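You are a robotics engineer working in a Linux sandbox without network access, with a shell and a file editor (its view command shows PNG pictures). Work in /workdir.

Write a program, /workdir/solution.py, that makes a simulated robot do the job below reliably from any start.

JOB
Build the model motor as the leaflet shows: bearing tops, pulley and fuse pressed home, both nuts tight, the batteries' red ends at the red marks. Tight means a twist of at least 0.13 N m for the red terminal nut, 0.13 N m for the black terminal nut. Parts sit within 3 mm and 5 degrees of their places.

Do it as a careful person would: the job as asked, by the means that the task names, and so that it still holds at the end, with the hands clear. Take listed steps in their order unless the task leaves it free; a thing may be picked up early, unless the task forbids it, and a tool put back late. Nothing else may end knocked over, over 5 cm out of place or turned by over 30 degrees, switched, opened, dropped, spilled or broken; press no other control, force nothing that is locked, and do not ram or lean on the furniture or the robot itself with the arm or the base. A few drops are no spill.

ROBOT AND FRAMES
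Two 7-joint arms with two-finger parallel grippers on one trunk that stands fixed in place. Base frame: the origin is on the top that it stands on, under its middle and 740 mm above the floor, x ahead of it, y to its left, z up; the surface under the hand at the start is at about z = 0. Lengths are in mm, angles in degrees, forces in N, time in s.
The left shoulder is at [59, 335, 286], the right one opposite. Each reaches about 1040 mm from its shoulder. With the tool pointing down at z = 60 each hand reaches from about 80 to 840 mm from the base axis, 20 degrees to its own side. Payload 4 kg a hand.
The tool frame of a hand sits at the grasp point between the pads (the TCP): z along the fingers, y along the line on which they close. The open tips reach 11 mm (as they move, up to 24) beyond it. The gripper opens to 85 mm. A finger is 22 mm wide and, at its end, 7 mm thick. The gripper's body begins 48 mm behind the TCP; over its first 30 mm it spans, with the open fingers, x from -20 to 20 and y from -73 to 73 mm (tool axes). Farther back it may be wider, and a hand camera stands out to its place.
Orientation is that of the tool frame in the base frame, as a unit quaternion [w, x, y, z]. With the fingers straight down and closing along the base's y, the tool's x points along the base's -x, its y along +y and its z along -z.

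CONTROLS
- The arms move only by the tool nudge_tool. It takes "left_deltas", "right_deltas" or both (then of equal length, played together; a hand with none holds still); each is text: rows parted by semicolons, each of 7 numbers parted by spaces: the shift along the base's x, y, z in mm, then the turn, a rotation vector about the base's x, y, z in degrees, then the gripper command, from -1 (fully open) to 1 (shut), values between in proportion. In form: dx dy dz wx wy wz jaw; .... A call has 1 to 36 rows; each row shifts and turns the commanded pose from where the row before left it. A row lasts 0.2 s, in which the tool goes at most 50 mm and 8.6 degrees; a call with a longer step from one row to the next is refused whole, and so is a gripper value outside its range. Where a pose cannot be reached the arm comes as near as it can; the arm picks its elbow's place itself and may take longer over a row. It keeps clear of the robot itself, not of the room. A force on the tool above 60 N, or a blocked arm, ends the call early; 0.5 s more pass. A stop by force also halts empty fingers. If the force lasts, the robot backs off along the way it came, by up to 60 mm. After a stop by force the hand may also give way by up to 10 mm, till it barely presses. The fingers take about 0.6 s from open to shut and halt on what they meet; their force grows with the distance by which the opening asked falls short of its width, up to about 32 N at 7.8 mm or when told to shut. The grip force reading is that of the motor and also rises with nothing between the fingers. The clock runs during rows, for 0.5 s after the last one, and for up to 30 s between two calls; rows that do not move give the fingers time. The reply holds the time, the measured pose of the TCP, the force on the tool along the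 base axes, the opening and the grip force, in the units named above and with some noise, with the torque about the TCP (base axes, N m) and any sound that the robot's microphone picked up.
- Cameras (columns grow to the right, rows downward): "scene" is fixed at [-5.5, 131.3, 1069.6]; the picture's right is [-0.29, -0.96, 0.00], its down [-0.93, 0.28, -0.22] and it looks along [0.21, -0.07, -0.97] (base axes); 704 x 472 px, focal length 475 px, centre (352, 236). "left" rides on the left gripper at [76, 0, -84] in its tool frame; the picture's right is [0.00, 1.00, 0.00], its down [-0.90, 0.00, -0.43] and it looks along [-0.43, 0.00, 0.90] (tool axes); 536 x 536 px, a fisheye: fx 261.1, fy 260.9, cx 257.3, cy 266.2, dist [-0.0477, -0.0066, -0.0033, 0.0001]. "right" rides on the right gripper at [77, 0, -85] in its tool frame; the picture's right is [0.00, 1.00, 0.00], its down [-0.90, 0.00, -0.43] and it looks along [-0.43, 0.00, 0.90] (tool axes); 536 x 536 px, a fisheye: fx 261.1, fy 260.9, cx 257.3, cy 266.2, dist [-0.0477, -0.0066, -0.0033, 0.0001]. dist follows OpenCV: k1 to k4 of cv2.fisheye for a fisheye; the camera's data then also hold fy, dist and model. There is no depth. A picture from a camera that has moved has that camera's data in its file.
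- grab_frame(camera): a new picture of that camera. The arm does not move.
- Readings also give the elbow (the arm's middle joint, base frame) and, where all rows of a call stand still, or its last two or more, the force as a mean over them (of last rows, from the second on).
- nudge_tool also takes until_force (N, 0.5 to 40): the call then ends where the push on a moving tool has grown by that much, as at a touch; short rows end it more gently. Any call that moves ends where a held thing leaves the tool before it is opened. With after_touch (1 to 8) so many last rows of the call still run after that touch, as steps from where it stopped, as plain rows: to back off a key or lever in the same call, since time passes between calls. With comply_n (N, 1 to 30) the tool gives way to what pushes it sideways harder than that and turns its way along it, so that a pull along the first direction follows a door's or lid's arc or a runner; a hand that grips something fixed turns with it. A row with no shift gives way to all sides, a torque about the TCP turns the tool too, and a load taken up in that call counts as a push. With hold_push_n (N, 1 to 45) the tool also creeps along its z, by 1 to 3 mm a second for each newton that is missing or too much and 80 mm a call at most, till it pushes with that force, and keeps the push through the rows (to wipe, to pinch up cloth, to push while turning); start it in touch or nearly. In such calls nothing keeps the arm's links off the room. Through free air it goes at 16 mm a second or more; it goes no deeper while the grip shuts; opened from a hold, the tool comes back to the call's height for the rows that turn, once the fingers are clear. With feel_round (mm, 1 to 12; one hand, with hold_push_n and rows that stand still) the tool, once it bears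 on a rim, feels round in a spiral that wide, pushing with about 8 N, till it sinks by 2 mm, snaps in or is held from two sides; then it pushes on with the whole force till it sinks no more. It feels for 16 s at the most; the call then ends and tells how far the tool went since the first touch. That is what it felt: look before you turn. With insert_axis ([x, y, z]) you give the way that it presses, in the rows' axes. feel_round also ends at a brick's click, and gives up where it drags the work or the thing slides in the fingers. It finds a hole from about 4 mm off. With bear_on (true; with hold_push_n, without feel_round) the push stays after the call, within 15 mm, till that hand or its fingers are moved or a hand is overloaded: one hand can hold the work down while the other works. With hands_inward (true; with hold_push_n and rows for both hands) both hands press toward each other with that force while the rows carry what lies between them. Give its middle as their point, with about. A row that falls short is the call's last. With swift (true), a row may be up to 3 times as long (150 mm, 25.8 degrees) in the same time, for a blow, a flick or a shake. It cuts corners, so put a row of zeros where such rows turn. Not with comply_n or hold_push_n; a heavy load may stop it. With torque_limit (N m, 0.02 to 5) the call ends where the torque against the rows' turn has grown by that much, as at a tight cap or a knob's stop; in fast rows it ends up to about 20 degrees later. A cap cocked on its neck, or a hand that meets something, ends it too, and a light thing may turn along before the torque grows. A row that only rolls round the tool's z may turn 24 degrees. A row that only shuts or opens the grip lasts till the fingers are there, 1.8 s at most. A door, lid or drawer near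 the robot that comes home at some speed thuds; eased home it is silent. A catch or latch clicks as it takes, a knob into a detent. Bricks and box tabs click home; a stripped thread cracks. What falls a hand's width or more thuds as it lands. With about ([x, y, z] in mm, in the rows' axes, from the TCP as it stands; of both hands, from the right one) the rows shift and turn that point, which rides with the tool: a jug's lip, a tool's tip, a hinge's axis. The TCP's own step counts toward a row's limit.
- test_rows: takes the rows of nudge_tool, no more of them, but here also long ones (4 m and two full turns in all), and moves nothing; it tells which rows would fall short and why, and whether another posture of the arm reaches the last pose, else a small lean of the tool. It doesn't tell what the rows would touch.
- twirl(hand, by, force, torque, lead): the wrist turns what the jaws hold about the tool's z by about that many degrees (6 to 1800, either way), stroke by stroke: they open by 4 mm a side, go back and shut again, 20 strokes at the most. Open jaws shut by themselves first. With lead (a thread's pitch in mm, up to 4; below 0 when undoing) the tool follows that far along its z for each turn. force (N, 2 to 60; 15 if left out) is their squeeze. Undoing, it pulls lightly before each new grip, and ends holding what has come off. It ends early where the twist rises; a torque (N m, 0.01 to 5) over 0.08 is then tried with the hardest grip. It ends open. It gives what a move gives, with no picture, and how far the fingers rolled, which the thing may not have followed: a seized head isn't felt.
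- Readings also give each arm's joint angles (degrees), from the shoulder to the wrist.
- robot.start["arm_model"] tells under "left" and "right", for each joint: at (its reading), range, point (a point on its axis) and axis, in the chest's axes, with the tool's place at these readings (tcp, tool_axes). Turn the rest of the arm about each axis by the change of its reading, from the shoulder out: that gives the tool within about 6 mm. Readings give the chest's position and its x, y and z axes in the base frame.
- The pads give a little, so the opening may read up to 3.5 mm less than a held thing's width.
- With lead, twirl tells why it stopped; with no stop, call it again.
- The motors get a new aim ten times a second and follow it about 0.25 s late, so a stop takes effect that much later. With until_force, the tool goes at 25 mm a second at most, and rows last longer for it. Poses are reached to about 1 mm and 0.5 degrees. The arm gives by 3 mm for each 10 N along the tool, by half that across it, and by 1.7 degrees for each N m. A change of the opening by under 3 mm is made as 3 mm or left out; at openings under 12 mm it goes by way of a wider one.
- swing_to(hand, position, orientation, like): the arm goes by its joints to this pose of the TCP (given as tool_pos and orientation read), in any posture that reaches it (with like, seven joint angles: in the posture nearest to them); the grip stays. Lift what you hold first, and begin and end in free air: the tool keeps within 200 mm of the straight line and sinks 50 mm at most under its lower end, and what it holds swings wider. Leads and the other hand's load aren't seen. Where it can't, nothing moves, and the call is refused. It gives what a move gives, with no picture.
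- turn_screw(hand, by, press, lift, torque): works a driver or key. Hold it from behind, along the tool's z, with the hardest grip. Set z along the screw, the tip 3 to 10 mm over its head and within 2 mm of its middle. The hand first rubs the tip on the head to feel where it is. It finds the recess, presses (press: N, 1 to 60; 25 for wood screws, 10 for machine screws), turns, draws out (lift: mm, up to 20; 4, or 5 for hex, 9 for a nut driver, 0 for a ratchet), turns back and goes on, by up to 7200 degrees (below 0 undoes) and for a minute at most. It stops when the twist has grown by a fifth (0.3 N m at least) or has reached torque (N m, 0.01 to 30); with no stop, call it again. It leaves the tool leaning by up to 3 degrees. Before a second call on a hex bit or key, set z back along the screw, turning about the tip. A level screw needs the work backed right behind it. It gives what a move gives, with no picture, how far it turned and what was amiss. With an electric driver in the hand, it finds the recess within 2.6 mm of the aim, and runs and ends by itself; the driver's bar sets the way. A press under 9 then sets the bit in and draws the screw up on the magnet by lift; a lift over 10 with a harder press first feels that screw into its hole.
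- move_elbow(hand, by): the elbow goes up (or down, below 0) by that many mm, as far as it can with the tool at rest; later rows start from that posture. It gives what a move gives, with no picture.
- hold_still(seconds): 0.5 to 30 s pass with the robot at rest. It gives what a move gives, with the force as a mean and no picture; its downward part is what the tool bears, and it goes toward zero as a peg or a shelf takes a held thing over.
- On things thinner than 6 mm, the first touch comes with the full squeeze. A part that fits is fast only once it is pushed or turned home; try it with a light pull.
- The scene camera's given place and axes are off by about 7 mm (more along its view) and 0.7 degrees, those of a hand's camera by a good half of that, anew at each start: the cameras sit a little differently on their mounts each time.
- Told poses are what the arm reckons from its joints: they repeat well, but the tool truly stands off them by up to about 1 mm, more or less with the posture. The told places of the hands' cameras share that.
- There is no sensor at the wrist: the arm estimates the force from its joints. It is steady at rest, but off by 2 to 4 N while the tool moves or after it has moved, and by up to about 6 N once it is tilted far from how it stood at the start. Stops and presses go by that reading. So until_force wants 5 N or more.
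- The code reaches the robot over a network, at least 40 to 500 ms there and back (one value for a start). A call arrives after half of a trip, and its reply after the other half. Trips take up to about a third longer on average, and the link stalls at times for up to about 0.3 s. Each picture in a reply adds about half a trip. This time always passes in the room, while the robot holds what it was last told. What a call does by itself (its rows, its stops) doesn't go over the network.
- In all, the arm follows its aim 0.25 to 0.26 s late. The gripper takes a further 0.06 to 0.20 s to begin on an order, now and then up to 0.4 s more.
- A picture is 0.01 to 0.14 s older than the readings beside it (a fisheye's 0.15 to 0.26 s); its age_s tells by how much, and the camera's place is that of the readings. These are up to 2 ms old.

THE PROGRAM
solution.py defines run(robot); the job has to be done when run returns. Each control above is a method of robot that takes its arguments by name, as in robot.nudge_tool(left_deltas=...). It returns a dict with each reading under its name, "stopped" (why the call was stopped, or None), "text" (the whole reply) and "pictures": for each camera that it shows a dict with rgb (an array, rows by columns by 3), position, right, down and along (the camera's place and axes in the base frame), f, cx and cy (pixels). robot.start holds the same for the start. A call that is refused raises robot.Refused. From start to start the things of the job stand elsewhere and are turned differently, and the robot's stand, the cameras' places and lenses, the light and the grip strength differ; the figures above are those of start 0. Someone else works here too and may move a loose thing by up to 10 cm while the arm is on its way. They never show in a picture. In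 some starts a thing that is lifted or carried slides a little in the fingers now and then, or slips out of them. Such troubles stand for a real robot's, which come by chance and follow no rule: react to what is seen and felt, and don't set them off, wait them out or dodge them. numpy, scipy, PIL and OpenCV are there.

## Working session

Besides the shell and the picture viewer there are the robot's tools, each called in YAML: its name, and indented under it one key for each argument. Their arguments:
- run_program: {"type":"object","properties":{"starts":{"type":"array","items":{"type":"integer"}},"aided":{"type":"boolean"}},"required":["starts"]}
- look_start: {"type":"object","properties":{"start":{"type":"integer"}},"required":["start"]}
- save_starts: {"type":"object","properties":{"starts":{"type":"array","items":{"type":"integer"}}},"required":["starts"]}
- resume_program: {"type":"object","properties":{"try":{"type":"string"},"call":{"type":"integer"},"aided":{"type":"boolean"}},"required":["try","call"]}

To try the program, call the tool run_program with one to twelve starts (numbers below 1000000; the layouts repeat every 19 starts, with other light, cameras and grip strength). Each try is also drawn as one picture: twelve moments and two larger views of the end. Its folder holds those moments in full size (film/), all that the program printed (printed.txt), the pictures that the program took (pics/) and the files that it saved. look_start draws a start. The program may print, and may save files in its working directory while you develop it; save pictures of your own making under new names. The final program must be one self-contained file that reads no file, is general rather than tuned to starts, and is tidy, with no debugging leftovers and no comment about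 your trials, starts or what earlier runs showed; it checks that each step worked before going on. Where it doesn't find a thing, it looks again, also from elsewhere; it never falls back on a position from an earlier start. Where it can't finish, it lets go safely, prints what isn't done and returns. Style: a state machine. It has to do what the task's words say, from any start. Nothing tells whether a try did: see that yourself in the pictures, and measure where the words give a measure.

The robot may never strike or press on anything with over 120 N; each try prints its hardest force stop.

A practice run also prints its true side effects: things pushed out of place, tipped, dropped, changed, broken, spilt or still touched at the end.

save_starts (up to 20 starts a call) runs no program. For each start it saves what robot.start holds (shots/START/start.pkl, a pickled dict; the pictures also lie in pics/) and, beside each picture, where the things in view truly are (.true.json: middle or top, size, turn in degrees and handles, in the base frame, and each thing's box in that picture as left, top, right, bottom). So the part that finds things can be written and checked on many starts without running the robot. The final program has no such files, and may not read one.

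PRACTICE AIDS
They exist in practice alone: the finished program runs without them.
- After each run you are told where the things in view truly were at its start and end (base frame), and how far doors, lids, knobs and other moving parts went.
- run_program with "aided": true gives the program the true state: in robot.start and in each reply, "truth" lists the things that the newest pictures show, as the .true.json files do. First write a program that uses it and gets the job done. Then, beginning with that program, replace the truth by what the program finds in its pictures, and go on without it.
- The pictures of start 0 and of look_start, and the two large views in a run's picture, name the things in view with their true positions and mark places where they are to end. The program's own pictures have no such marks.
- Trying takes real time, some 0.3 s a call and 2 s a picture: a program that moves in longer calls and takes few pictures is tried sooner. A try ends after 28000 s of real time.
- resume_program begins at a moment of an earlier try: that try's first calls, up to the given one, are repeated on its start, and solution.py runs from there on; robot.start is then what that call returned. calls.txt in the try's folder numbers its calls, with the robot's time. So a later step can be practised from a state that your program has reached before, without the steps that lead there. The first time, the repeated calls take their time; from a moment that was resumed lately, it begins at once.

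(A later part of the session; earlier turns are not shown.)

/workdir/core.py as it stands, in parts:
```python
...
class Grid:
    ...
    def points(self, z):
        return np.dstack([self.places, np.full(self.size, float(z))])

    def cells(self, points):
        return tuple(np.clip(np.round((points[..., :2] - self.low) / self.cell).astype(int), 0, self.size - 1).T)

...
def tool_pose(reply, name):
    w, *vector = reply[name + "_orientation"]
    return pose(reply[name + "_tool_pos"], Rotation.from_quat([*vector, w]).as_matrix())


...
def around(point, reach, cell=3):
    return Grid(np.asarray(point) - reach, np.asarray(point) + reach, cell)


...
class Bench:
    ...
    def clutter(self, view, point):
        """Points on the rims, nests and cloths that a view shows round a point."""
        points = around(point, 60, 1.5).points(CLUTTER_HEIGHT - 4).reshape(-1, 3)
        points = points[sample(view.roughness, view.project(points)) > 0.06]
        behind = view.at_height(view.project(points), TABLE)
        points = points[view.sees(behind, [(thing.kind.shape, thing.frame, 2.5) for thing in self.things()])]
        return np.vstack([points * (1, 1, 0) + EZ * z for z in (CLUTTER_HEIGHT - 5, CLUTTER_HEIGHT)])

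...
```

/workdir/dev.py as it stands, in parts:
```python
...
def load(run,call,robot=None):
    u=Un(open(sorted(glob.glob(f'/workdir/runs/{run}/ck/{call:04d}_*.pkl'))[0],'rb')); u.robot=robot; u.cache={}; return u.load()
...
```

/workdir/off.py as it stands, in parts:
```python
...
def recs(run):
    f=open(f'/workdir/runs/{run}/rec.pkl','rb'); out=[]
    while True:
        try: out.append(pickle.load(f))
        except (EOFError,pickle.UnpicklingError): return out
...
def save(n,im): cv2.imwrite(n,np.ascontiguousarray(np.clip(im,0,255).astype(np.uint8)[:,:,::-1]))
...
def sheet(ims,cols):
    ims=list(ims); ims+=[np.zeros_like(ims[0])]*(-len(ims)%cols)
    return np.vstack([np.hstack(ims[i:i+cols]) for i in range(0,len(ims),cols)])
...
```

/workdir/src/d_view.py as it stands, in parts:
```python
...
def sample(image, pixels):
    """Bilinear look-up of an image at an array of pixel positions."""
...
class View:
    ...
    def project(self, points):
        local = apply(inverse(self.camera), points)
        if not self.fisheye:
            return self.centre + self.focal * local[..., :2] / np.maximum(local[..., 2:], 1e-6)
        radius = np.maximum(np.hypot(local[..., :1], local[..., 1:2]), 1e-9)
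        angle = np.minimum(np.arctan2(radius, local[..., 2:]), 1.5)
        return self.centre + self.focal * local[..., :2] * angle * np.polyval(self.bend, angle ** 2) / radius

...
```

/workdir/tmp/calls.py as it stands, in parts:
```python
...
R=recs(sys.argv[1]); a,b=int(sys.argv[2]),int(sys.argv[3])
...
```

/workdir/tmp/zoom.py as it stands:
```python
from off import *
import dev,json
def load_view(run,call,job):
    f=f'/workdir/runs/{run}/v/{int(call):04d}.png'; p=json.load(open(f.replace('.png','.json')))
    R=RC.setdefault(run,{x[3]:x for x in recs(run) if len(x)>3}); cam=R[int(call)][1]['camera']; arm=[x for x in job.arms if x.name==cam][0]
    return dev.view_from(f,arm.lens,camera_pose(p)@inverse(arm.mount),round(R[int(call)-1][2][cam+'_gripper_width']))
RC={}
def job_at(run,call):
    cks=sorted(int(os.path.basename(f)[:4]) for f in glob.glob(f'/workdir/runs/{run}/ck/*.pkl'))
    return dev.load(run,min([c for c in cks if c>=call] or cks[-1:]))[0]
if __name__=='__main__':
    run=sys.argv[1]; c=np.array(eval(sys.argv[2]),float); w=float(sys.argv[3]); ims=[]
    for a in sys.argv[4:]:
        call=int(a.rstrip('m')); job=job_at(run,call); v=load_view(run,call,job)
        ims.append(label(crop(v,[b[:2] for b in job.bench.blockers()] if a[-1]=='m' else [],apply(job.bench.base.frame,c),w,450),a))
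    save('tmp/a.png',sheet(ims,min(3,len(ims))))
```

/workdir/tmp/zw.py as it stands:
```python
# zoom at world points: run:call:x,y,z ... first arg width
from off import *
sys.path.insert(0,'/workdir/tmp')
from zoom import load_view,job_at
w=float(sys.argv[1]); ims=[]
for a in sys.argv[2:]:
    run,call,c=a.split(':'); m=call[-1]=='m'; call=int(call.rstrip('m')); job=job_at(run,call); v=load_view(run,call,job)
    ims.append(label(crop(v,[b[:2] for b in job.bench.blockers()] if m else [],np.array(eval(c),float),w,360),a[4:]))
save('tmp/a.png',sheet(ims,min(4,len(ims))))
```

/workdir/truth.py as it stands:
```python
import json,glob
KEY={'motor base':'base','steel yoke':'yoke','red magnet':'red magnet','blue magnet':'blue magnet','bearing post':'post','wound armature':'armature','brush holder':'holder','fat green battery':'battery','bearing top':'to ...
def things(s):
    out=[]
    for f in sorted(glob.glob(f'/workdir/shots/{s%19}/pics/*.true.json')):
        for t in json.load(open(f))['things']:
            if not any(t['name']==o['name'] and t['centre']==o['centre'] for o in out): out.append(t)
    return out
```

```bash
cd /workdir && cat tmp/calls.py; ./py tmp/calls.py 022_start36 1023 1030 | cut -c1-330; grep TROUBLE runs/022_start{37,25}/log.txt | cut -c1-120; cat > tmp/j.py <<'EOF'
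from off import *
for a in sys.argv[1:]:
    run,lo,hi=a.split(':'); R={x[3]:x for x in recs(run) if len(x)>3}
    for n in range(int(lo),int(hi)+1):
        x=R[n]; r=x[2]
        if 'left_tool_pos' not in r: continue
        arm=x[1].get('hand') or ('left' if 'left_deltas' in x[1] else 'right'); t=tool_pose(r,arm)
        print(n,x[0],arm,np.round(t[:3,3]),'z',np.round(t[:3,2],2),'q',np.round(r[arm+'_joint angles']),'elbow',np.round(r[arm+'_elbow']),'F',r[arm+'_wrist_force'],[l for l in r['text'].splitlines() if 'short' in l or 'limit' in l or 'reach' in l or 'clear' in l])
EOF
./py tmp/j.py 022_start36:1012:1030; python - <<'EOF'
import pickle
s=pickle.load(open('/workdir/runs/022_start36/rec.pkl','rb'))[2]; print(s['arm_model']['left']['range'])
EOF
```

```text
from off import *
R=recs(sys.argv[1]); a,b=int(sys.argv[2]),int(sys.argv[3])
skip=('text','pictures','truth','chest position','chest axes','time_s','stopped')
for r in R:
    if len(r)>3 and a<=r[3]<=b:
        k=r[1]; hands=[h for h in ('left','right') if h+'_deltas' in k or k.get('hand')==h]
        arg={x:(v if not x.endswith('deltas') else f"{v.count(';')+1}x[{v.split(';')[0]}]") for x,v in k.items() if x not in('like','orientation','position','insert_axis')}
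        q=r[2]; print(r[3],q.get('time_s'),r[0],arg)
        for h in hands: print('     ',q[h+'_tool_pos'],'F',q[h+'_wrist_force'],q.get(h+'_mean force',''),'T',q[h+'_ft_torque'],'w',q[h+'_gripper_width'],q[h+'_grasp_force'])
        ex={x:v for x,v in q.items() if x not in skip and not x.startswith(('left_','right_','left joints','right joints','stopped in'))}
        if ex or q['stopped']: print('     ',q['stopped'],ex)
        if len(sys.argv)>4:
            for t in q.get('truth',[]):
                if any(n in t['name'] for n in sys.argv[4:]): print('        ',t['name'],t['centre'],t['yaw'],t['tilt'],t['foot_top_z'])
1023 None grab_frame {'camera': 'left'}
      None {'taken': ''}
1024 2324.9 nudge_tool {'left_deltas': '1x[0.000 0.000 0.000 0.000 0.000 0.000 0.393]'}
      [280.6, -60.7, 37.9] F [0.3, -1.3, -1.6] [0.29, -1.25, -1.38] T [0.15, -0.03, 0.13] w 25.9 0.1
1025 2326.4 nudge_tool {'left_deltas': '4x[0.469 -4.962 3.771 0.000 0.000 0.000 0.393]'}
      [282.7, -80.6, 52.9] F [1.0, -0.1, -3.2]  T [0.18, 0.06, 0.1] w 25.9 0.1
1026 2327.8 nudge_tool {'left_deltas': '5x[0.000 0.000 20.870 0.000 0.000 0.000 0.393]'}
      [283.3, -81.9, 74.1] F [1.4, -2.1, -0.5]  T [0.15, 0.19, 0.09] w 25.9 0.0
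      None {'left hand out of reach, approached as far as the arm can': 'row 2 (row 2: joint 6 at its end (1 is at the shoulder); short by 20.0 mm and 1.0 degrees)'}
1027 2328.7 nudge_tool {'left_deltas': '4x[0.000 0.000 20.372 0.000 0.000 0.000 0.393]'}
      [282.9, -82.8, 85.6] F [1.8, -2.3, -1.4]  T [0.16, 0.17, 0.24] w 25.9 0.1
      None {'left hand out of reach, approached as far as the arm can': 'row 1 (row 1: joint 6 at its end (1 is at the shoulder); short by 9.0 mm and 1.0 degrees)'}
1028 2329.7 nudge_tool {'left_deltas': '3x[0.000 0.000 23.119 0.000 0.000 0.000 0.393]'}
      [283.4, -83.3, 94.5] F [1.2, -2.2, -2.4]  T [0.37, 0.1, 0.23] w 25.9 0.0
      None {'left hand out of reach, approached as far as the arm can': 'row 1 (row 1: joint 6 at its end (1 is at the shoulder); short by 14.0 mm and 1.0 degrees)'}
1029 2330.6 nudge_tool {'left_deltas': '3x[0.000 0.000 19.607 0.000 0.000 0.000 0.393]'}
      [284.3, -84.4, 105.7] F [1.0, -1.8, -1.1]  T [0.18, 0.11, 0.2] w 25.9 0.0
      None {'left hand out of reach, approached as far as the arm can': 'row 1 (row 1: joint 6 at its end (1 is at the shoulder); short by 8.0 mm and 1.0 degrees)'}
1030 2331.5 nudge_tool {'left_deltas': '2x[0.000 0.000 23.147 0.000 0.000 0.000 0.393]'}
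      [283.9, -85.3, 114.1] F [1.4, -1.1, -2.0]  T [0.31, 0.05, 0.14] w 25.9 0.0
      None {'left hand out of reach, approached as far as the arm can': 'row 1 (row 1: joint 6 at its end (1 is at the shoulder); short by 16.0 mm and 0.0 degrees)'}
runs/022_start37/log.txt:[847 1644s] TROUBLE the right arm fell 25 mm short: None
runs/022_start37/log.txt:[848 1645s] TROUBLE the right arm fell 18 mm short: None
runs/022_start25/log.txt:[695 977s] TROUBLE the right arm fell 69 mm short: stopped in row 5 (right hand): the arm was b
runs/022_start25/log.txt:[723 1076s] TROUBLE there is no free way for the left arm
runs/022_start25/log.txt:[926 1588s] TROUBLE the part would not go in
1012 hold_still right [ 325. -470.  330.] z [-0.    0.01 -1.  ] q [-13.  -1.  15. 104.   0.  78.  28.] elbow [  51. -334.  707.] F [1.6, -2.0, -0.1] []
1014 nudge_tool left [280. -58.  58.] z [-0.06  0.7  -0.71] q [ 68.  67.  -1.  56.  13. 100.  14.] elbow [210. -28. 449.] F [1.6, -1.5, -1.3] []
1015 hold_still right [ 325. -470.  330.] z [-0.    0.01 -1.  ] q [-13.  -1.  15. 104.   0.  78.  28.] elbow [  51. -334.  707.] F [1.7, -1.9, -0.2] []
1017 nudge_tool left [280. -58.  52.] z [-0.07  0.7  -0.71] q [ 68.  68.  -1.  55.  12. 101.  14.] elbow [214. -29. 443.] F [-0.7, -1.8, -0.4] []
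1018 nudge_tool left [280. -58.  49.] z [-0.06  0.7  -0.71] q [ 68.  68.  -1.  56.  13. 100.  14.] elbow [213. -29. 443.] F [1.1, -0.8, -0.2] []
1019 hold_still right [ 325. -470.  330.] z [-0.    0.01 -1.  ] q [-13.  -1.  15. 104.   0.  78.  28.] elbow [  51. -334.  707.] F [1.7, -1.9, 0.0] []
1021 nudge_tool left [281. -61.  38.] z [-0.08  0.79 -0.6 ] q [ 69.  77.  -0.  43.  14. 111.  15.] elbow [212. -50. 382.] F [-0.3, -0.4, 0.2] []
1022 hold_still right [ 325. -470.  330.] z [-0.    0.01 -1.  ] q [-13.  -1.  15. 104.   0.  78.  28.] elbow [  51. -334.  707.] F [1.5, -2.1, -0.1] []
1024 nudge_tool left [281. -61.  38.] z [-0.08  0.79 -0.6 ] q [ 69.  77.  -0.  43.  14. 111.  15.] elbow [212. -50. 382.] F [0.3, -1.3, -1.6] []
1025 nudge_tool left [283. -81.  53.] z [-0.07  0.79 -0.6 ] q [ 69.  79.   0.  35.  14. 118.  16.] elbow [210. -55. 366.] F [1.0, -0.1, -3.2] []
1026 nudge_tool left [283. -82.  74.] z [-0.07  0.79 -0.61] q [ 73.  77.  13.  36.   4. 118.  21.] elbow [186. -60. 382.] F [1.4, -2.1, -0.5] ['left hand out of reach, approached as far as the arm can: row 2 (row 2: joint 6 at its end (1 is at the shoulder); short by 20.0 mm and 1.0 degrees)']
1027 nudge_tool left [283. -83.  86.] z [-0.06  0.78 -0.62] q [ 73.  75.  13.  37.   4. 118.  22.] elbow [183. -58. 392.] F [1.8, -2.3, -1.4] ['left hand out of reach, approached as far as the arm can: row 1 (row 1: joint 6 at its end (1 is at the shoulder); short by 9.0 mm and 1.0 degrees)']
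1028 nudge_tool left [283. -83.  94.] z [-0.06  0.78 -0.63] q [ 73.  74.  13.  38.   5. 117.  22.] elbow [182. -56. 401.] F [1.2, -2.2, -2.4] ['left hand out of reach, approached as far as the arm can: row 1 (row 1: joint 6 at its end (1 is at the shoulder); short by 14.0 mm and 1.0 degrees)']
1029 nudge_tool left [284. -84. 106.] z [-0.06  0.77 -0.64] q [ 73.  72.  13.  38.   5. 117.  22.] elbow [181. -53. 411.] F [1.0, -1.8, -1.1] ['left hand out of reach, approached as far as the arm can: row 1 (row 1: joint 6 at its end (1 is at the shoulder); short by 8.0 mm and 1.0 degrees)']
1030 nudge_tool left [284. -85. 114.] z [-0.05  0.77 -0.64] q [ 74.  72.  17.  38.   3. 118.  24.] elbow [173. -54. 415.] F [1.4, -1.1, -2.0] ['left hand out of reach, approached as far as the arm can: row 1 (row 1: joint 6 at its end (1 is at the shoulder); short by 16.0 mm and 0.0 degrees)']
[[-175.0, 175.0], [-126.0, 126.0], [-175.0, 175.0], [2.0, 145.0], [-175.0, 175.0], [-117.0, 117.0], [-175.0, 175.0]]
```

```bash
cd /workdir && ./py tmp/zw.py 110 022_start21:574:257,-301,7 022_start21:580:257,-301,7 022_start21:616:257,-304,7 022_start21:689:257,-314,7 022_start36:865m:379,31,3 022_start36:872m:379,31,3 022_start36:877m:379,31,3 022_start36:822:278,-36,30
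```

```text
(no output)
```

View /workdir/tmp/a.png

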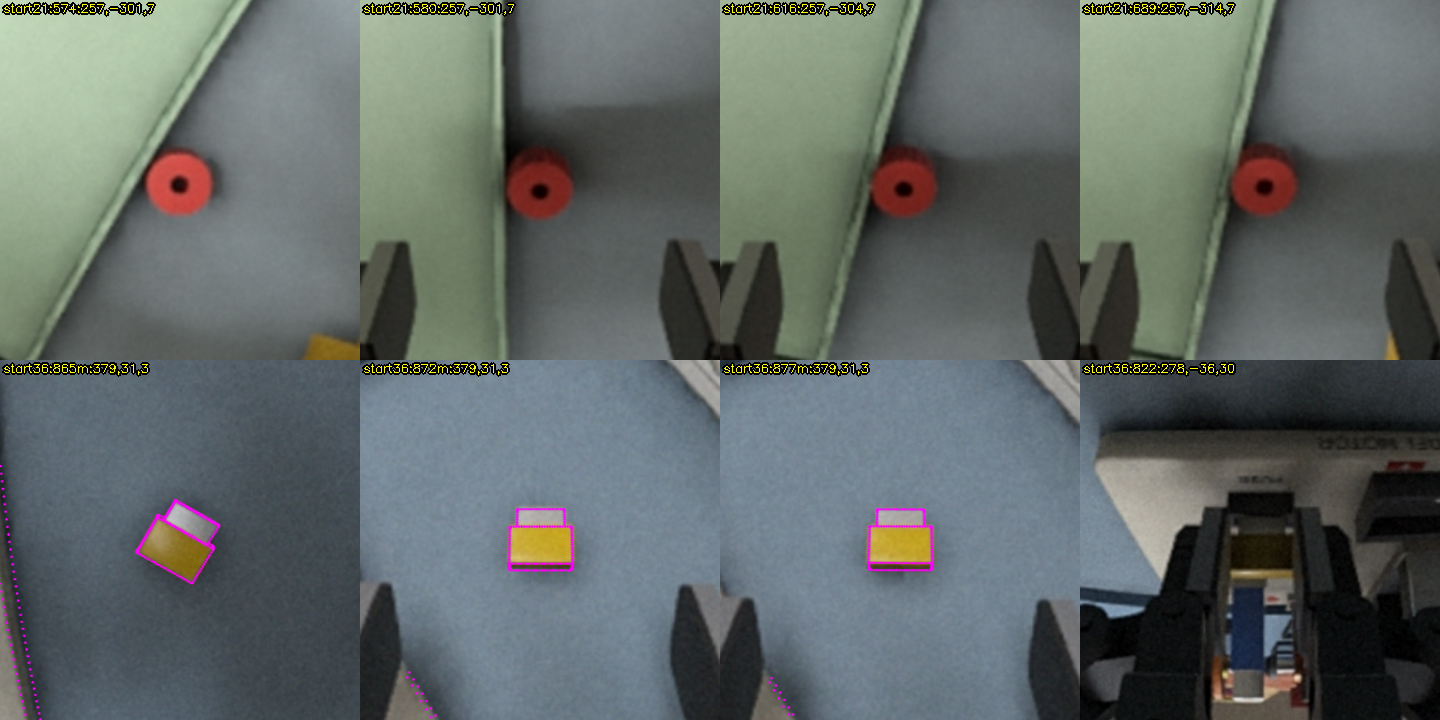

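```bash
cd /workdir && ./lg 022_start21 574 574 '== '; ./lg 022_start36 865 877 '== |stop'; cat > tmp/q2.py <<'EOF'
from off import *
import dev
ims=[]
for a in sys.argv[1:]:
    run,c=a.split(':'); job,name=dev.load(run,int(c)); b=job.bench; part=job.part; v=job.sights[0]
    cl=b.clutter(v,part.middle); n=500; w=130
    g=around(part.middle,w/2,w/n); im=sample(v.image,v.project(g.points(8))).clip(0,255).astype(np.uint8).copy()
    for p in cl: x,y=g.cells(p); cv2.circle(im,(int(y),int(x)),1,(255,0,255),-1)
    ims.append(im[:n,:n])
save('tmp/a.png',sheet(ims,3))
EOF
./py tmp/q2.py 022_start21:574 022_start36:865 022_start20:706; ./py tmp/j.py 022_start25:690:697 022_start37:843:849 | cut -c1-300
```

```text
574 refind (0.85, ([ 257.4, -300.2, 8.2]), ([1. , 1.6]), 0.9)
574 steady [(0.72, 0.7), (0.86, 0.0)]
574 T part err [0.2 0.6 0.2] tilt 0 0
574 first 0.0 3.5
574 stop [0. 0. 1.] [372. -4. 0.] 1.09
574 stop [0. 0. 1.] [369. 161. 0.] 1.09
574 stop [0. 0. 1.] [ 423. -355. 0.] 1.09
574 first 1.89 None
574 first 1.89 None
574 first 1.89 None
574 plan left 3.5 18.6 33 [0, 0] [-0. 0. 28.4] 
865 refind (0.9, ([379.1, 31.4, 4. ]), ([0.5, 3.4]), 0.8)
865 steady [(0.76, 0.8), (0.86, 0.0), (0.87, 5.0)]
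865 first 0.0 5.29
865 plan left 5.29 18.8 33 [52, 37] [ 0. -21.5 21.6] 
872 refind (0.87, ([379.3, 31.5, 4. ]), ([3.8, 0.5]), 1.2)
872 steady [(0.75, 1.2), (0.79, 0.2), (0.63, 4.9)]
872 first 0.0 5.61
872 plan left 5.61 18.8 33 [52, 37] [ 0. -21.4 24. ] 
877 refind (0.89, ([379.1, 31.4, 3.4]), ([0.6, 1.9]), 0.5)
877 steady [(0.74, 0.8), (0.83, 0.2)]
690 swing_to right [ 214. -443.  140.] z [-0.12  0.23 -0.97] q [-89.  21. -56. 132.  13.  50. 143.] elbow [  55. -474.  681.] F [-0.4, 0.1, -0.1] []
691 nudge_tool right [ 214. -444.   72.] z [-0.13  0.22 -0.97] q [-76.  32. -43. 137.  26.  36. 131.] elbow [ 104. -543.  646.] F [0.7, -0.2, 0.4] []
692 hold_still right [ 214. -444.   72.] z [-0.13  0.22 -0.97] q [-76.  32. -43. 137.  26.  36. 131.] elbow [ 104. -541.  647.] F [0.2, 0.5, 0.3] []
694 nudge_tool right [ 214. -444.   72.] z [-0.13  0.22 -0.97] q [-76.  32. -43. 137.  26.  36. 131.] elbow [ 104. -542.  647.] F [0.1, 0.3, 0.3] []
695 nudge_tool right [ 207. -452.   60.] z [-0.05  0.52 -0.86] q [-92.  46. -45. 128.  19.  45. 144.] elbow [  42. -629.  582.] F [-0.9, -0.9, 1.1] []
696 nudge_tool right [ 208. -450.  143.] z [-0.05  0.52 -0.86] q [-100.   35.  -56.  125.    9.   60.  148.] elbow [  10. -560.  635.] F [-0.5, 0.8, 0.2] []
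697 nudge_tool right [ 208. -451.  143.] z [-0.05  0.52 -0.85] q [-100.   35.  -56.  125.    9.   60.  148.] elbow [  10. -561.  634.] F [-0.4, 0.9, 0.0] []
844 nudge_tool right [244. 138.  41.] z [-0.27 -0.56 -0.78] q [ 67.  74.  -1.  38.  -1. 106.  -3.] elbow [222.  40. 402.] F [-0.1, -2.9, 1.4] []
845 nudge_tool right [244. 138.  40.] z [-0.27 -0.56 -0.78] q [ 67.  74.  -1.  38.  -1. 106.  -3.] elbow [222.  41. 402.] F [0.1, -2.6, -0.1] []
846 nudge_tool right [250. 152.  60.] z [-0.27 -0.56 -0.78] q [ 67.  76.  -1.  30.  -1. 113.  -3.] elbow [223.  44. 388.] F [-1.3, -2.3, -0.6] []
847 nudge_tool right [250. 151. 116.] z [-0.27 -0.56 -0.78] q [ 67.  72.  -1.  29.  -1. 117.  -4.] elbow [221.  36. 418.] F [-0.4, -2.1, -0.3] ['right hand out of reach, approached as far as the arm can: row 3 (row 3: joint 6 at its end (1 is at the shoulder); short by 6.0 mm and 0.0 degrees)']
848 nudge_tool right [250. 150. 122.] z [-0.27 -0.56 -0.78] q [ 67.  71.  -1.  29.  -1. 118.  -3.] elbow [220.  35. 422.] F [-0.6, -3.4, -1.5] ['right hand out of reach, approached as far as the arm can: row 1 (row 1: joint 6 at its end (1 is at the shoulder); short by 17.0 mm and 0.0 degrees)']
849 nudge_tool right [250. 151. 134.] z [-0.26 -0.55 -0.8 ] q [ 68.  69.   4.  30.  -5. 117.  -2.] elbow [212.  33. 434.] F [0.2, -1.4, 0.5] ['right hand out of reach, approached as far as the arm can: row 1 (row 1: joint 6 at its end (1 is at the shoulder); short by 8.0 mm and 1.0 degrees)']
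```

View /workdir/tmp/a.png

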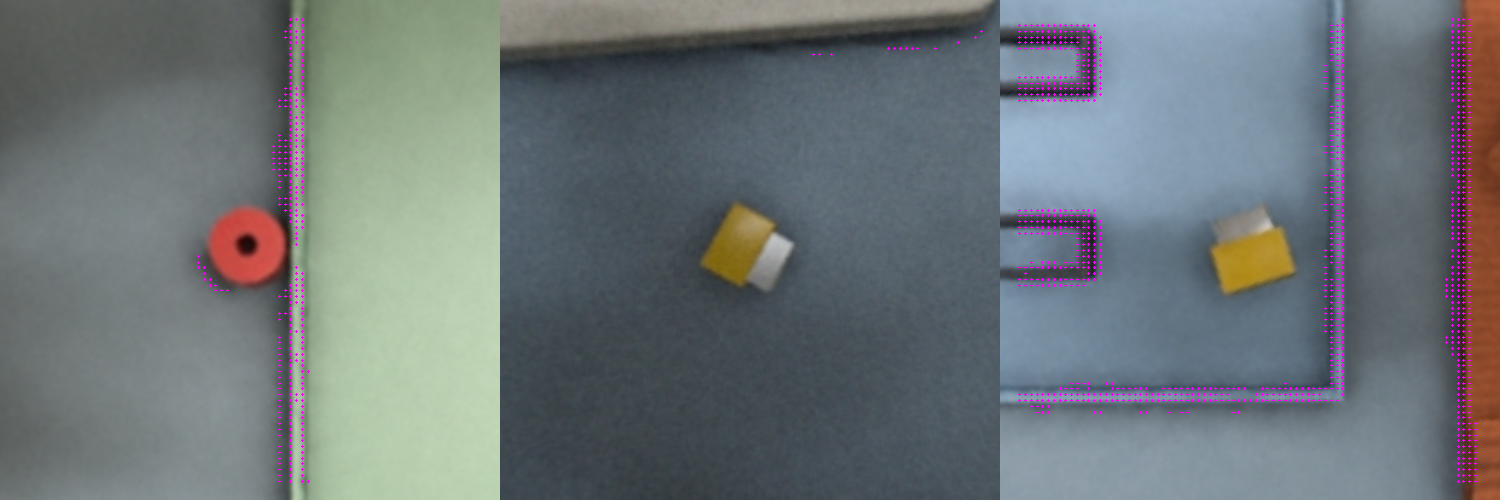

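```bash
cd /workdir && wc -l src/*.py && cat src/a_geom.py src/b_kin.py src/c_shape.py
```

```text
   100 src/a_geom.py
    97 src/b_kin.py
   225 src/c_shape.py
   264 src/d_view.py
   203 src/e_kit.py
   239 src/f_search.py
   180 src/g_arm.py
   173 src/h_room.py
   258 src/i_bench.py
   202 src/j_grasp.py
   510 src/k_job.py
  2451 total
import itertools
from collections import Counter, namedtuple
from contextlib import suppress
from functools import cached_property, lru_cache

import cv2
import numpy as np
from scipy.optimize import least_squares
from scipy.spatial.distance import cdist
from scipy.spatial.transform import Rotation

# ---------------------------------------------------------------------------
# Geometry: poses are 4 x 4 matrices, lengths are in mm and angles in degrees
# ---------------------------------------------------------------------------

EX, EY, EZ = np.eye(3)


def unit(v):
    v = np.asarray(v, float)
    return v / np.maximum(np.linalg.norm(v, axis=-1, keepdims=True), 1e-12)


def turn(axis, angle):
    return Rotation.from_rotvec(unit(axis) * np.radians(angle)).as_matrix()


def pose(position=(0, 0, 0), rotation=None):
    out = np.eye(4)
    out[:3, 3] = position
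    if rotation is not None:
        out[:3, :3] = rotation
    return out


def inverse(frame):
    rotation = frame[:3, :3].T
    return pose(-rotation @ frame[:3, 3], rotation)


def apply(frame, points):
    return np.asarray(points, float) @ frame[:3, :3].T + frame[:3, 3]


def shifted(frame, by):
    return pose(frame[:3, 3] + by, frame[:3, :3])


def backed(tool, distance):
    return shifted(tool, -distance * tool[:3, 2])


def twist(vector):
    """The pose given by a shift (mm) and a rotation vector (radians)."""
    return pose(vector[:3], Rotation.from_rotvec(vector[3:]).as_matrix())


def rotvec(rotation):
    return Rotation.from_matrix(rotation).as_rotvec(degrees=True)


def gap(a, b):
    """Distance and angle between two poses."""
    return (float(np.linalg.norm(a[:3, 3] - b[:3, 3])),
            float(np.linalg.norm(rotvec(a[:3, :3] @ b[:3, :3].T))))


def axes(y, z):
    """The rotation whose z axis is z and whose y axis is nearest to y."""
    z = unit(z)
    x = unit(np.cross(y, z))
    return np.column_stack([x, np.cross(z, x), z])


def downward(yaw, lean=0.0):
    """Tool orientation: fingers down, turned by yaw, leaning away from the camera side."""
    return turn(EZ, yaw) @ turn(EY, -lean) @ np.diag([-1.0, 1.0, -1.0])


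def heading(vector):
    return float(np.degrees(np.arctan2(vector[1], vector[0])))


def wrap(angle):
    return (angle + 180.0) % 360.0 - 180.0


def between(a, b, share):
    """The pose part of the way along the straight move from a to b."""
    rotation = Rotation.from_rotvec(share * rotvec(b[:3, :3] @ a[:3, :3].T), degrees=True)
    return pose(a[:3, 3] + share * (b[:3, 3] - a[:3, 3]), rotation.as_matrix() @ a[:3, :3])


def slope(a, b=EZ):
    """The angle between two unit vectors."""
    return np.degrees(np.arccos(np.clip(np.dot(a, b), -1, 1)))


def corners(low, high):
    return np.array(list(itertools.product(*zip(low, high))), float)


# ---------------------------------------------------------------------------
# Arm kinematics
# ---------------------------------------------------------------------------

def spin(axis, angles):
    """Rotation matrices about one axis, for an array of angles in radians."""
    k = np.cross(np.eye(3), axis)
    return (np.eye(3) + np.sin(angles)[:, None, None] * k
            + (1 - np.cos(angles))[:, None, None] * (k @ k))


class Kinematics:
    """Forward and inverse kinematics of one arm, built from the robot's own arm model."""

    def __init__(self, model, chest):
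        self.at = np.array(model["at"], float)
        self.limits = np.array(model["range"], float)
        self.points = apply(chest, model["point"])
        self.axes = unit(model["axis"]) @ chest[:3, :3].T
        tool = Rotation.from_matrix(np.array(model["tool_axes"]).T).as_matrix()
        self.tool = chest @ pose(model["tcp"], tool)
        tool, points, directions = (a[0] for a in self.forward(np.zeros((1, 7))))
        self.signs = np.sign(directions[:, 1] + directions[:, 2])
        self.shoulder = np.array([*points[0, :2], points[1, 2]])
        self.upper = points[3, 2] - points[1, 2]
        self.fore = points[5, 2] - points[3, 2]
        self.hand = tool[2, 3] - points[5, 2]
        self.flange = tool[:3, :3]

    def forward(self, joints):
        """Tool poses, joint places and joint axes for rows of joint angles."""
        angles = np.radians(np.atleast_2d(joints) - self.at)
        frame = np.tile(np.eye(4), (len(angles), 1, 1))
        step = frame.copy()
        points, directions = [], []
        for i, (point, axis) in enumerate(zip(self.points, self.axes)):
            points.append(frame[:, :3, :3] @ point + frame[:, :3, 3])
            directions.append(frame[:, :3, :3] @ axis)
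            step[:, :3, :3] = spin(axis, angles[:, i])
            step[:, :3, 3] = point - step[:, :3, :3] @ point
            frame = frame @ step
        return frame @ self.tool, np.stack(points, 1), np.stack(directions, 1)

    def postures(self, tools, swivels):
        """Joint angles for tool poses, the elbow swung out of the vertical plane by swivels.

        A pose that is out of reach gives NaN."""
        tools = np.asarray(tools).reshape(-1, 4, 4)
        swivels = np.radians(np.broadcast_to(swivels, len(tools)))[:, None]
        reach = tools[:, :3, 3] - self.hand * tools[:, :3, 2] - self.shoulder
        length = np.linalg.norm(reach, axis=1, keepdims=True)
        line = reach / length
        along = (self.upper ** 2 - self.fore ** 2 + length ** 2) / (2 * length)
        height = np.sqrt(np.maximum(self.upper ** 2 - along ** 2, 1.0))
        side = unit(np.cross(line, EZ))
        up = np.cross(side, line)
        elbow = along * line + height * (np.cos(swivels) * up + np.sin(swivels) * side)
        ahead = np.where((elbow[:, :2] * line[:, :2]).sum(1) < 0, -1.0, 1.0)
        q1 = np.arctan2(ahead * elbow[:, 1], ahead * elbow[:, 0])
        q2 = np.arctan2(ahead * np.hypot(elbow[:, 0], elbow[:, 1]), elbow[:, 2])
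        frame = spin(EZ, q1) @ spin(EY, q2)
        fore = np.einsum("nji,nj->ni", frame, reach - elbow)
        q3 = np.arctan2(fore[:, 1], fore[:, 0])
        q4 = np.arctan2(np.hypot(fore[:, 0], fore[:, 1]), fore[:, 2])
        frame = frame @ spin(EZ, q3) @ spin(EY, q4)
        wrist = frame.transpose(0, 2, 1) @ tools[:, :3, :3] @ self.flange.T
        flip = np.where(wrist[:, 0, 2] < -0.5 * np.abs(wrist[:, 1, 2]), -1.0, 1.0)
        q5 = np.arctan2(flip * wrist[:, 1, 2], flip * wrist[:, 0, 2])
        q6 = flip * np.arccos(np.clip(wrist[:, 2, 2], -1, 1))
        q7 = np.arctan2(flip * wrist[:, 2, 1], -flip * wrist[:, 2, 0])
        joints = np.degrees(np.stack([q1, q2, q3, q4, q5, q6, q7], 1)) * self.signs
        joints, error = self.follow(joints, tools)
        joints[error > 0.5] = np.nan
        return joints

    def follow(self, joints, tools, rounds=3):
        """Move joints by the least amount that puts the tool at the given poses."""
        joints = np.array(joints, float).reshape(-1, 7)
        tools = np.asarray(tools).reshape(-1, 4, 4)
        for i in range(rounds + 1):
            now, points, directions = self.forward(joints)
            rotation = Rotation.from_matrix(tools[:, :3, :3] @ now[:, :3, :3].transpose(0, 2, 1))
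            error = np.hstack([tools[:, :3, 3] - now[:, :3, 3], 300 * rotation.as_rotvec()])
            if i == rounds:
                break
            lever = now[:, None, :3, 3] - points
            jacobian = np.concatenate([np.cross(directions, lever), 300 * directions], 2)
            normal = jacobian.transpose(0, 2, 1) @ jacobian + 25 * np.eye(6)
            step = (jacobian @ np.linalg.solve(normal, error[..., None]))[..., 0]
            joints += np.clip(np.degrees(step), -20, 20)
        return joints, np.linalg.norm(error, axis=1)

    def slack(self, joints):
        """How far each joint is from the nearer end of its range."""
        return np.minimum(joints - self.limits[:, 0], self.limits[:, 1] - joints)


# ---------------------------------------------------------------------------
# Solid models: unions of boxes and cylinders, with their edges and skin
# ---------------------------------------------------------------------------

def ticks(low, high, spacing):
    count = max(1, int(round((high - low) / spacing)))
    return low + (np.arange(count) + 0.5) * (high - low) / count


class Box:
    """A box between the given x, y and z bounds; its upright edges may be rounded."""

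    def __init__(self, x, y, z, colour, corner=0.0):
        self.low, self.high = np.sort(np.array([x, y, z], float), axis=1).T
        self.colour, self.corner = colour, corner

    def contains(self, points, margin=0.0):
        inside = ((points > self.low - margin) & (points < self.high + margin)).all(-1)
        if self.corner:
            out = np.maximum(self.low + self.corner - points, points - self.high + self.corner)
            inside &= np.linalg.norm(np.maximum(out[..., :2], 0), axis=-1) < self.corner + margin
        return inside

    def edges(self, spacing):
        """Rows of (point, normal of one face, normal of the other)."""
        rows, eye, ends = [], np.eye(3), (self.low, self.high)
        for a in range(2 if self.corner else 3):
            b, c = (a + 1) % 3, (a + 2) % 3
            for i, j in np.ndindex(2, 2):
                for t in ticks(self.low[a] + self.corner, self.high[a] - self.corner, spacing):
                    rows.append([eye[a] * t + eye[b] * ends[i][b] + eye[c] * ends[j][c],
                                 eye[b] * (2 * i - 1), eye[c] * (2 * j - 1)])
        if self.corner:
            middle, half = (self.low + self.high) / 2, (self.high - self.low) / 2
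            for angle in ticks(0, 2 * np.pi, np.pi / 4):
                out = np.array([np.cos(angle), np.sin(angle), 0])
                point = middle + np.sign(out) * (half - self.corner) + out * self.corner
                rows += [[point + EZ * half * side, out, EZ * side] for side in (-1, 1)]
        return rows

    def skin(self, spacing):
        """Rows of (point, normal)."""
        rows, eye = [], np.eye(3)
        for a in range(3):
            b, c = (a + 1) % 3, (a + 2) % 3
            for u in ticks(self.low[b], self.high[b], spacing):
                for v in ticks(self.low[c], self.high[c], spacing):
                    rows += [[eye[a] * end[a] + eye[b] * u + eye[c] * v, eye[a] * side]
                             for end, side in ((self.low, -1), (self.high, 1))]
        return rows


class Cylinder:
    """A cylinder along the x, y or z axis (0, 1 or 2) through a point."""

    def __init__(self, axis, span, radius, colour, through=(0, 0, 0)):
        self.axis, self.radius, self.colour = axis, radius, colour
        self.across = [(axis + 1) % 3, (axis + 2) % 3]
        self.middle = np.array(through, float)
        self.middle[axis] = np.mean(span)
        half = np.full(3, float(radius))
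        half[axis] = abs(span[1] - span[0]) / 2
        self.low, self.high = self.middle - half, self.middle + half

    def contains(self, points):
        radial = np.linalg.norm((points - self.middle)[..., self.across], axis=-1)
        along = points[..., self.axis]
        return (radial < self.radius) & (along > self.low[self.axis]) & (along < self.high[self.axis])

    def spokes(self, radius, spacing):
        angles = ticks(0, 2 * np.pi, min(spacing / radius, 0.8))
        out = np.zeros((len(angles), 3))
        out[:, self.across] = np.column_stack([np.cos(angles), np.sin(angles)])
        return out

    def faces(self):
        axis = np.eye(3)[self.axis]
        return [(self.middle + axis * (self.high - self.middle) * side, axis * side) for side in (-1, 1)]

    def edges(self, spacing):
        return [[centre + out * self.radius, out, normal]
                for centre, normal in self.faces() for out in self.spokes(self.radius, spacing)]

    def skin(self, spacing):
        axis = np.eye(3)[self.axis]
        rows = [[self.middle + axis * (t - self.middle[self.axis]) + out * self.radius, out]
                for t in ticks(self.low[self.axis], self.high[self.axis], spacing)
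                for out in self.spokes(self.radius, spacing)]
        return rows + [[centre + out * radius, normal] for centre, normal in self.faces()
                       for radius in ticks(0, self.radius, spacing)
                       for out in self.spokes(radius, spacing)]

    def flanks(self, eye, spacing):
        """Points and normals on the two lines where sight from the eye grazes the cylinder."""
        axis = np.eye(3)[self.axis]
        toward = (eye - self.middle) * (1 - axis)
        cosine = min(self.radius / max(np.linalg.norm(toward), 1e-6), 1.0)
        toward = unit(toward)
        sideways = np.cross(axis, toward) * np.sqrt(1 - cosine ** 2)
        along = ticks(self.low[self.axis], self.high[self.axis], spacing) - self.middle[self.axis]
        normals = np.repeat([cosine * toward + sideways, cosine * toward - sideways], len(along), 0)
        return self.middle + np.tile(along, 2)[:, None] * axis + self.radius * normals, normals


def walls(centre, inner, thickness, z, colour):
    """The four walls round a rectangular pocket."""
    (x, y), a, b = centre, inner[0] / 2, inner[1] / 2
    t = thickness
    return ([Box((x + s * a, x + s * (a + t)), (y - b, y + b), z, colour) for s in (-1, 1)]
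            + [Box((x - a - t, x + a + t), (y + s * b, y + s * (b + t)), z, colour) for s in (-1, 1)])


def disc(centre, radius, normal, colour):
    """A round patch on a face: a printed dot or the mouth of a hole."""
    axis = int(np.argmax(np.abs(normal)))
    return Cylinder(axis, (centre[axis], centre[axis] + 0.04 * normal[axis]), radius, colour, centre)


class Shape:
    """A union of solids, with sample points on its edges and on its skin."""

    def __init__(self, solids, spacing=2.0):
        self.solids, self.spacing = solids, spacing
        self.colours = np.array([s.colour for s in solids])
        self.bounds = np.array([[s.low, s.high] for s in solids])
        self.low, self.high = self.bounds[:, 0].min(0), self.bounds[:, 1].max(0)
        self.middle = (self.low + self.high) / 2
        self.radius = float(np.linalg.norm(self.high - self.middle))

    def owner(self, points):
        """Index of the solid that holds each point, or -1."""
        found = np.full(points.shape[:-1], -1)
        for i, solid in enumerate(self.solids):
            found[solid.contains(points)] = i
        return found

    @cached_property
    def edges(self):
        """Points where the union has a crease or changes colour, tangents, and ways out."""
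        rows = [s.edges(self.spacing) for s in self.solids]
        index = np.repeat(np.arange(len(rows)), [len(r) for r in rows])
        point, first, second = np.array(sum(rows, [])).transpose(1, 0, 2)
        a, b, c = (self.owner(point + 0.1 * side) for side in (first - second, second - first, first + second))
        convex = (a < 0) & (b < 0) & (c < 0)
        concave = (c >= 0) & ((a < 0) != (b < 0))
        seam = (c < 0) & ((a < 0) != (b < 0)) & (self.colours[np.maximum(a, b)] != self.colours[index])
        free = (first + second) * (c < 0)[:, None] + (first - second) * ((a < 0) * 1 - (b < 0))[:, None]
        keep = convex | concave | seam
        return point[keep], np.cross(first, second)[keep], unit(free)[keep]

    @cached_property
    def skin(self):
        """Points on the surface, their normals and their colours."""
        rows = [s.skin(1.5 * self.spacing) for s in self.solids]
        point, normal = np.array(sum(rows, [])).transpose(1, 0, 2)
        under = self.owner(point - 0.01 * normal)
        keep = (self.owner(point + 0.01 * normal) < 0) & (under >= 0)
        return point[keep], normal[keep], self.colours[under[keep]]

    @cached_property
    def cloud(self):
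        return np.vstack([self.edges[0], self.skin[0]])

    def entries(self, eye, way, margin=0.0):
        """For rays eye + t * way: the t at which each enters each solid (inf if it does not),
        and the axis of the flat face that it enters by (3 for a cylinder's side)."""
        way = np.where(np.abs(way) < 1e-9, 1e-9, way)
        near, far = [], []
        for k in range(3):
            a = (self.bounds[:, 0, k] - margin - eye[k]) / way[:, k, None]
            b = (self.bounds[:, 1, k] + margin - eye[k]) / way[:, k, None]
            near.append(np.minimum(a, b))
            far.append(np.maximum(a, b))
        enter = np.maximum(np.maximum(near[0], near[1]), near[2])
        leave = np.minimum(np.minimum(far[0], far[1]), far[2])
        face = np.where(enter == near[0], 0, np.where(enter == near[1], 1, 2))
        for i, s in enumerate(self.solids):
            if isinstance(s, Cylinder):
                start, flat = (eye - s.middle)[s.across], way[:, s.across]
                square = (flat ** 2).sum(1)
                nearest = -(flat @ start) / square
                half = np.sqrt(np.maximum(nearest ** 2 - (start @ start - (s.radius + margin) ** 2) / square, 0))
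                face[nearest - half > enter[:, i], i] = 3
                enter[:, i] = np.maximum(enter[:, i], nearest - half)
                leave[:, i] = np.minimum(leave[:, i], nearest + half)
            elif s.corner:
                inside = eye + way * (enter[:, i] + 0.3 * np.minimum(leave[:, i] - enter[:, i], 0.005))[:, None]
                middle = eye + way * ((enter[:, i] + leave[:, i]) / 2)[:, None]
                leave[~(s.contains(inside, margin) | s.contains(middle, margin)), i] = -1
        return np.where((enter < leave) & (leave > 0), enter, np.inf), face

    def hides(self, eye, points, margin=0.0):
        """Which points are hidden from the eye by this shape, grown by a margin."""
        return self.entries(eye, points - eye, margin)[0].min(1) < 1

    def cast(self, eye, points):
        """Colour and normal of the surface seen in the direction of each point ('' for none)."""
        way = points - eye
        enter, face = self.entries(eye, way)
        rows, first = np.arange(len(way)), enter.argmin(1)
        enter, face = enter[rows, first], face[rows, first]
        hit = np.isfinite(enter)
        normal = -np.sign(way) * np.vstack([np.eye(3), np.zeros(3)])[face]
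        for i, s in enumerate(self.solids):
            side = hit & (first == i) & (face == 3)
            if side.any():
                normal[side] = unit((eye + enter[side, None] * way[side] - s.middle) * (np.arange(3) != s.axis))
        return np.where(hit, self.colours[first], ""), normal

    def outline(self, eye):
        """The edge samples seen from the eye: points, tangents and directions across the edge."""
        point, tangent, free = ([v] for v in self.edges)
        for s in self.solids:
            if isinstance(s, Cylinder):
                flank, normal = s.flanks(eye, self.spacing)
                point.append(flank)
                free.append(normal)
                tangent.append(np.tile(np.eye(3)[s.axis], (len(flank), 1)))
        point, free, tangent = map(np.concatenate, (point, free, tangent))
        seen = ~self.hides(eye, point + 0.1 * free)
        point, free, tangent = point[seen], free[seen], tangent[seen]
        across = unit(np.cross(tangent, point - eye))
        return point, tangent, across * np.where((across * free).sum(1) < 0, -1.0, 1.0)[:, None]
```

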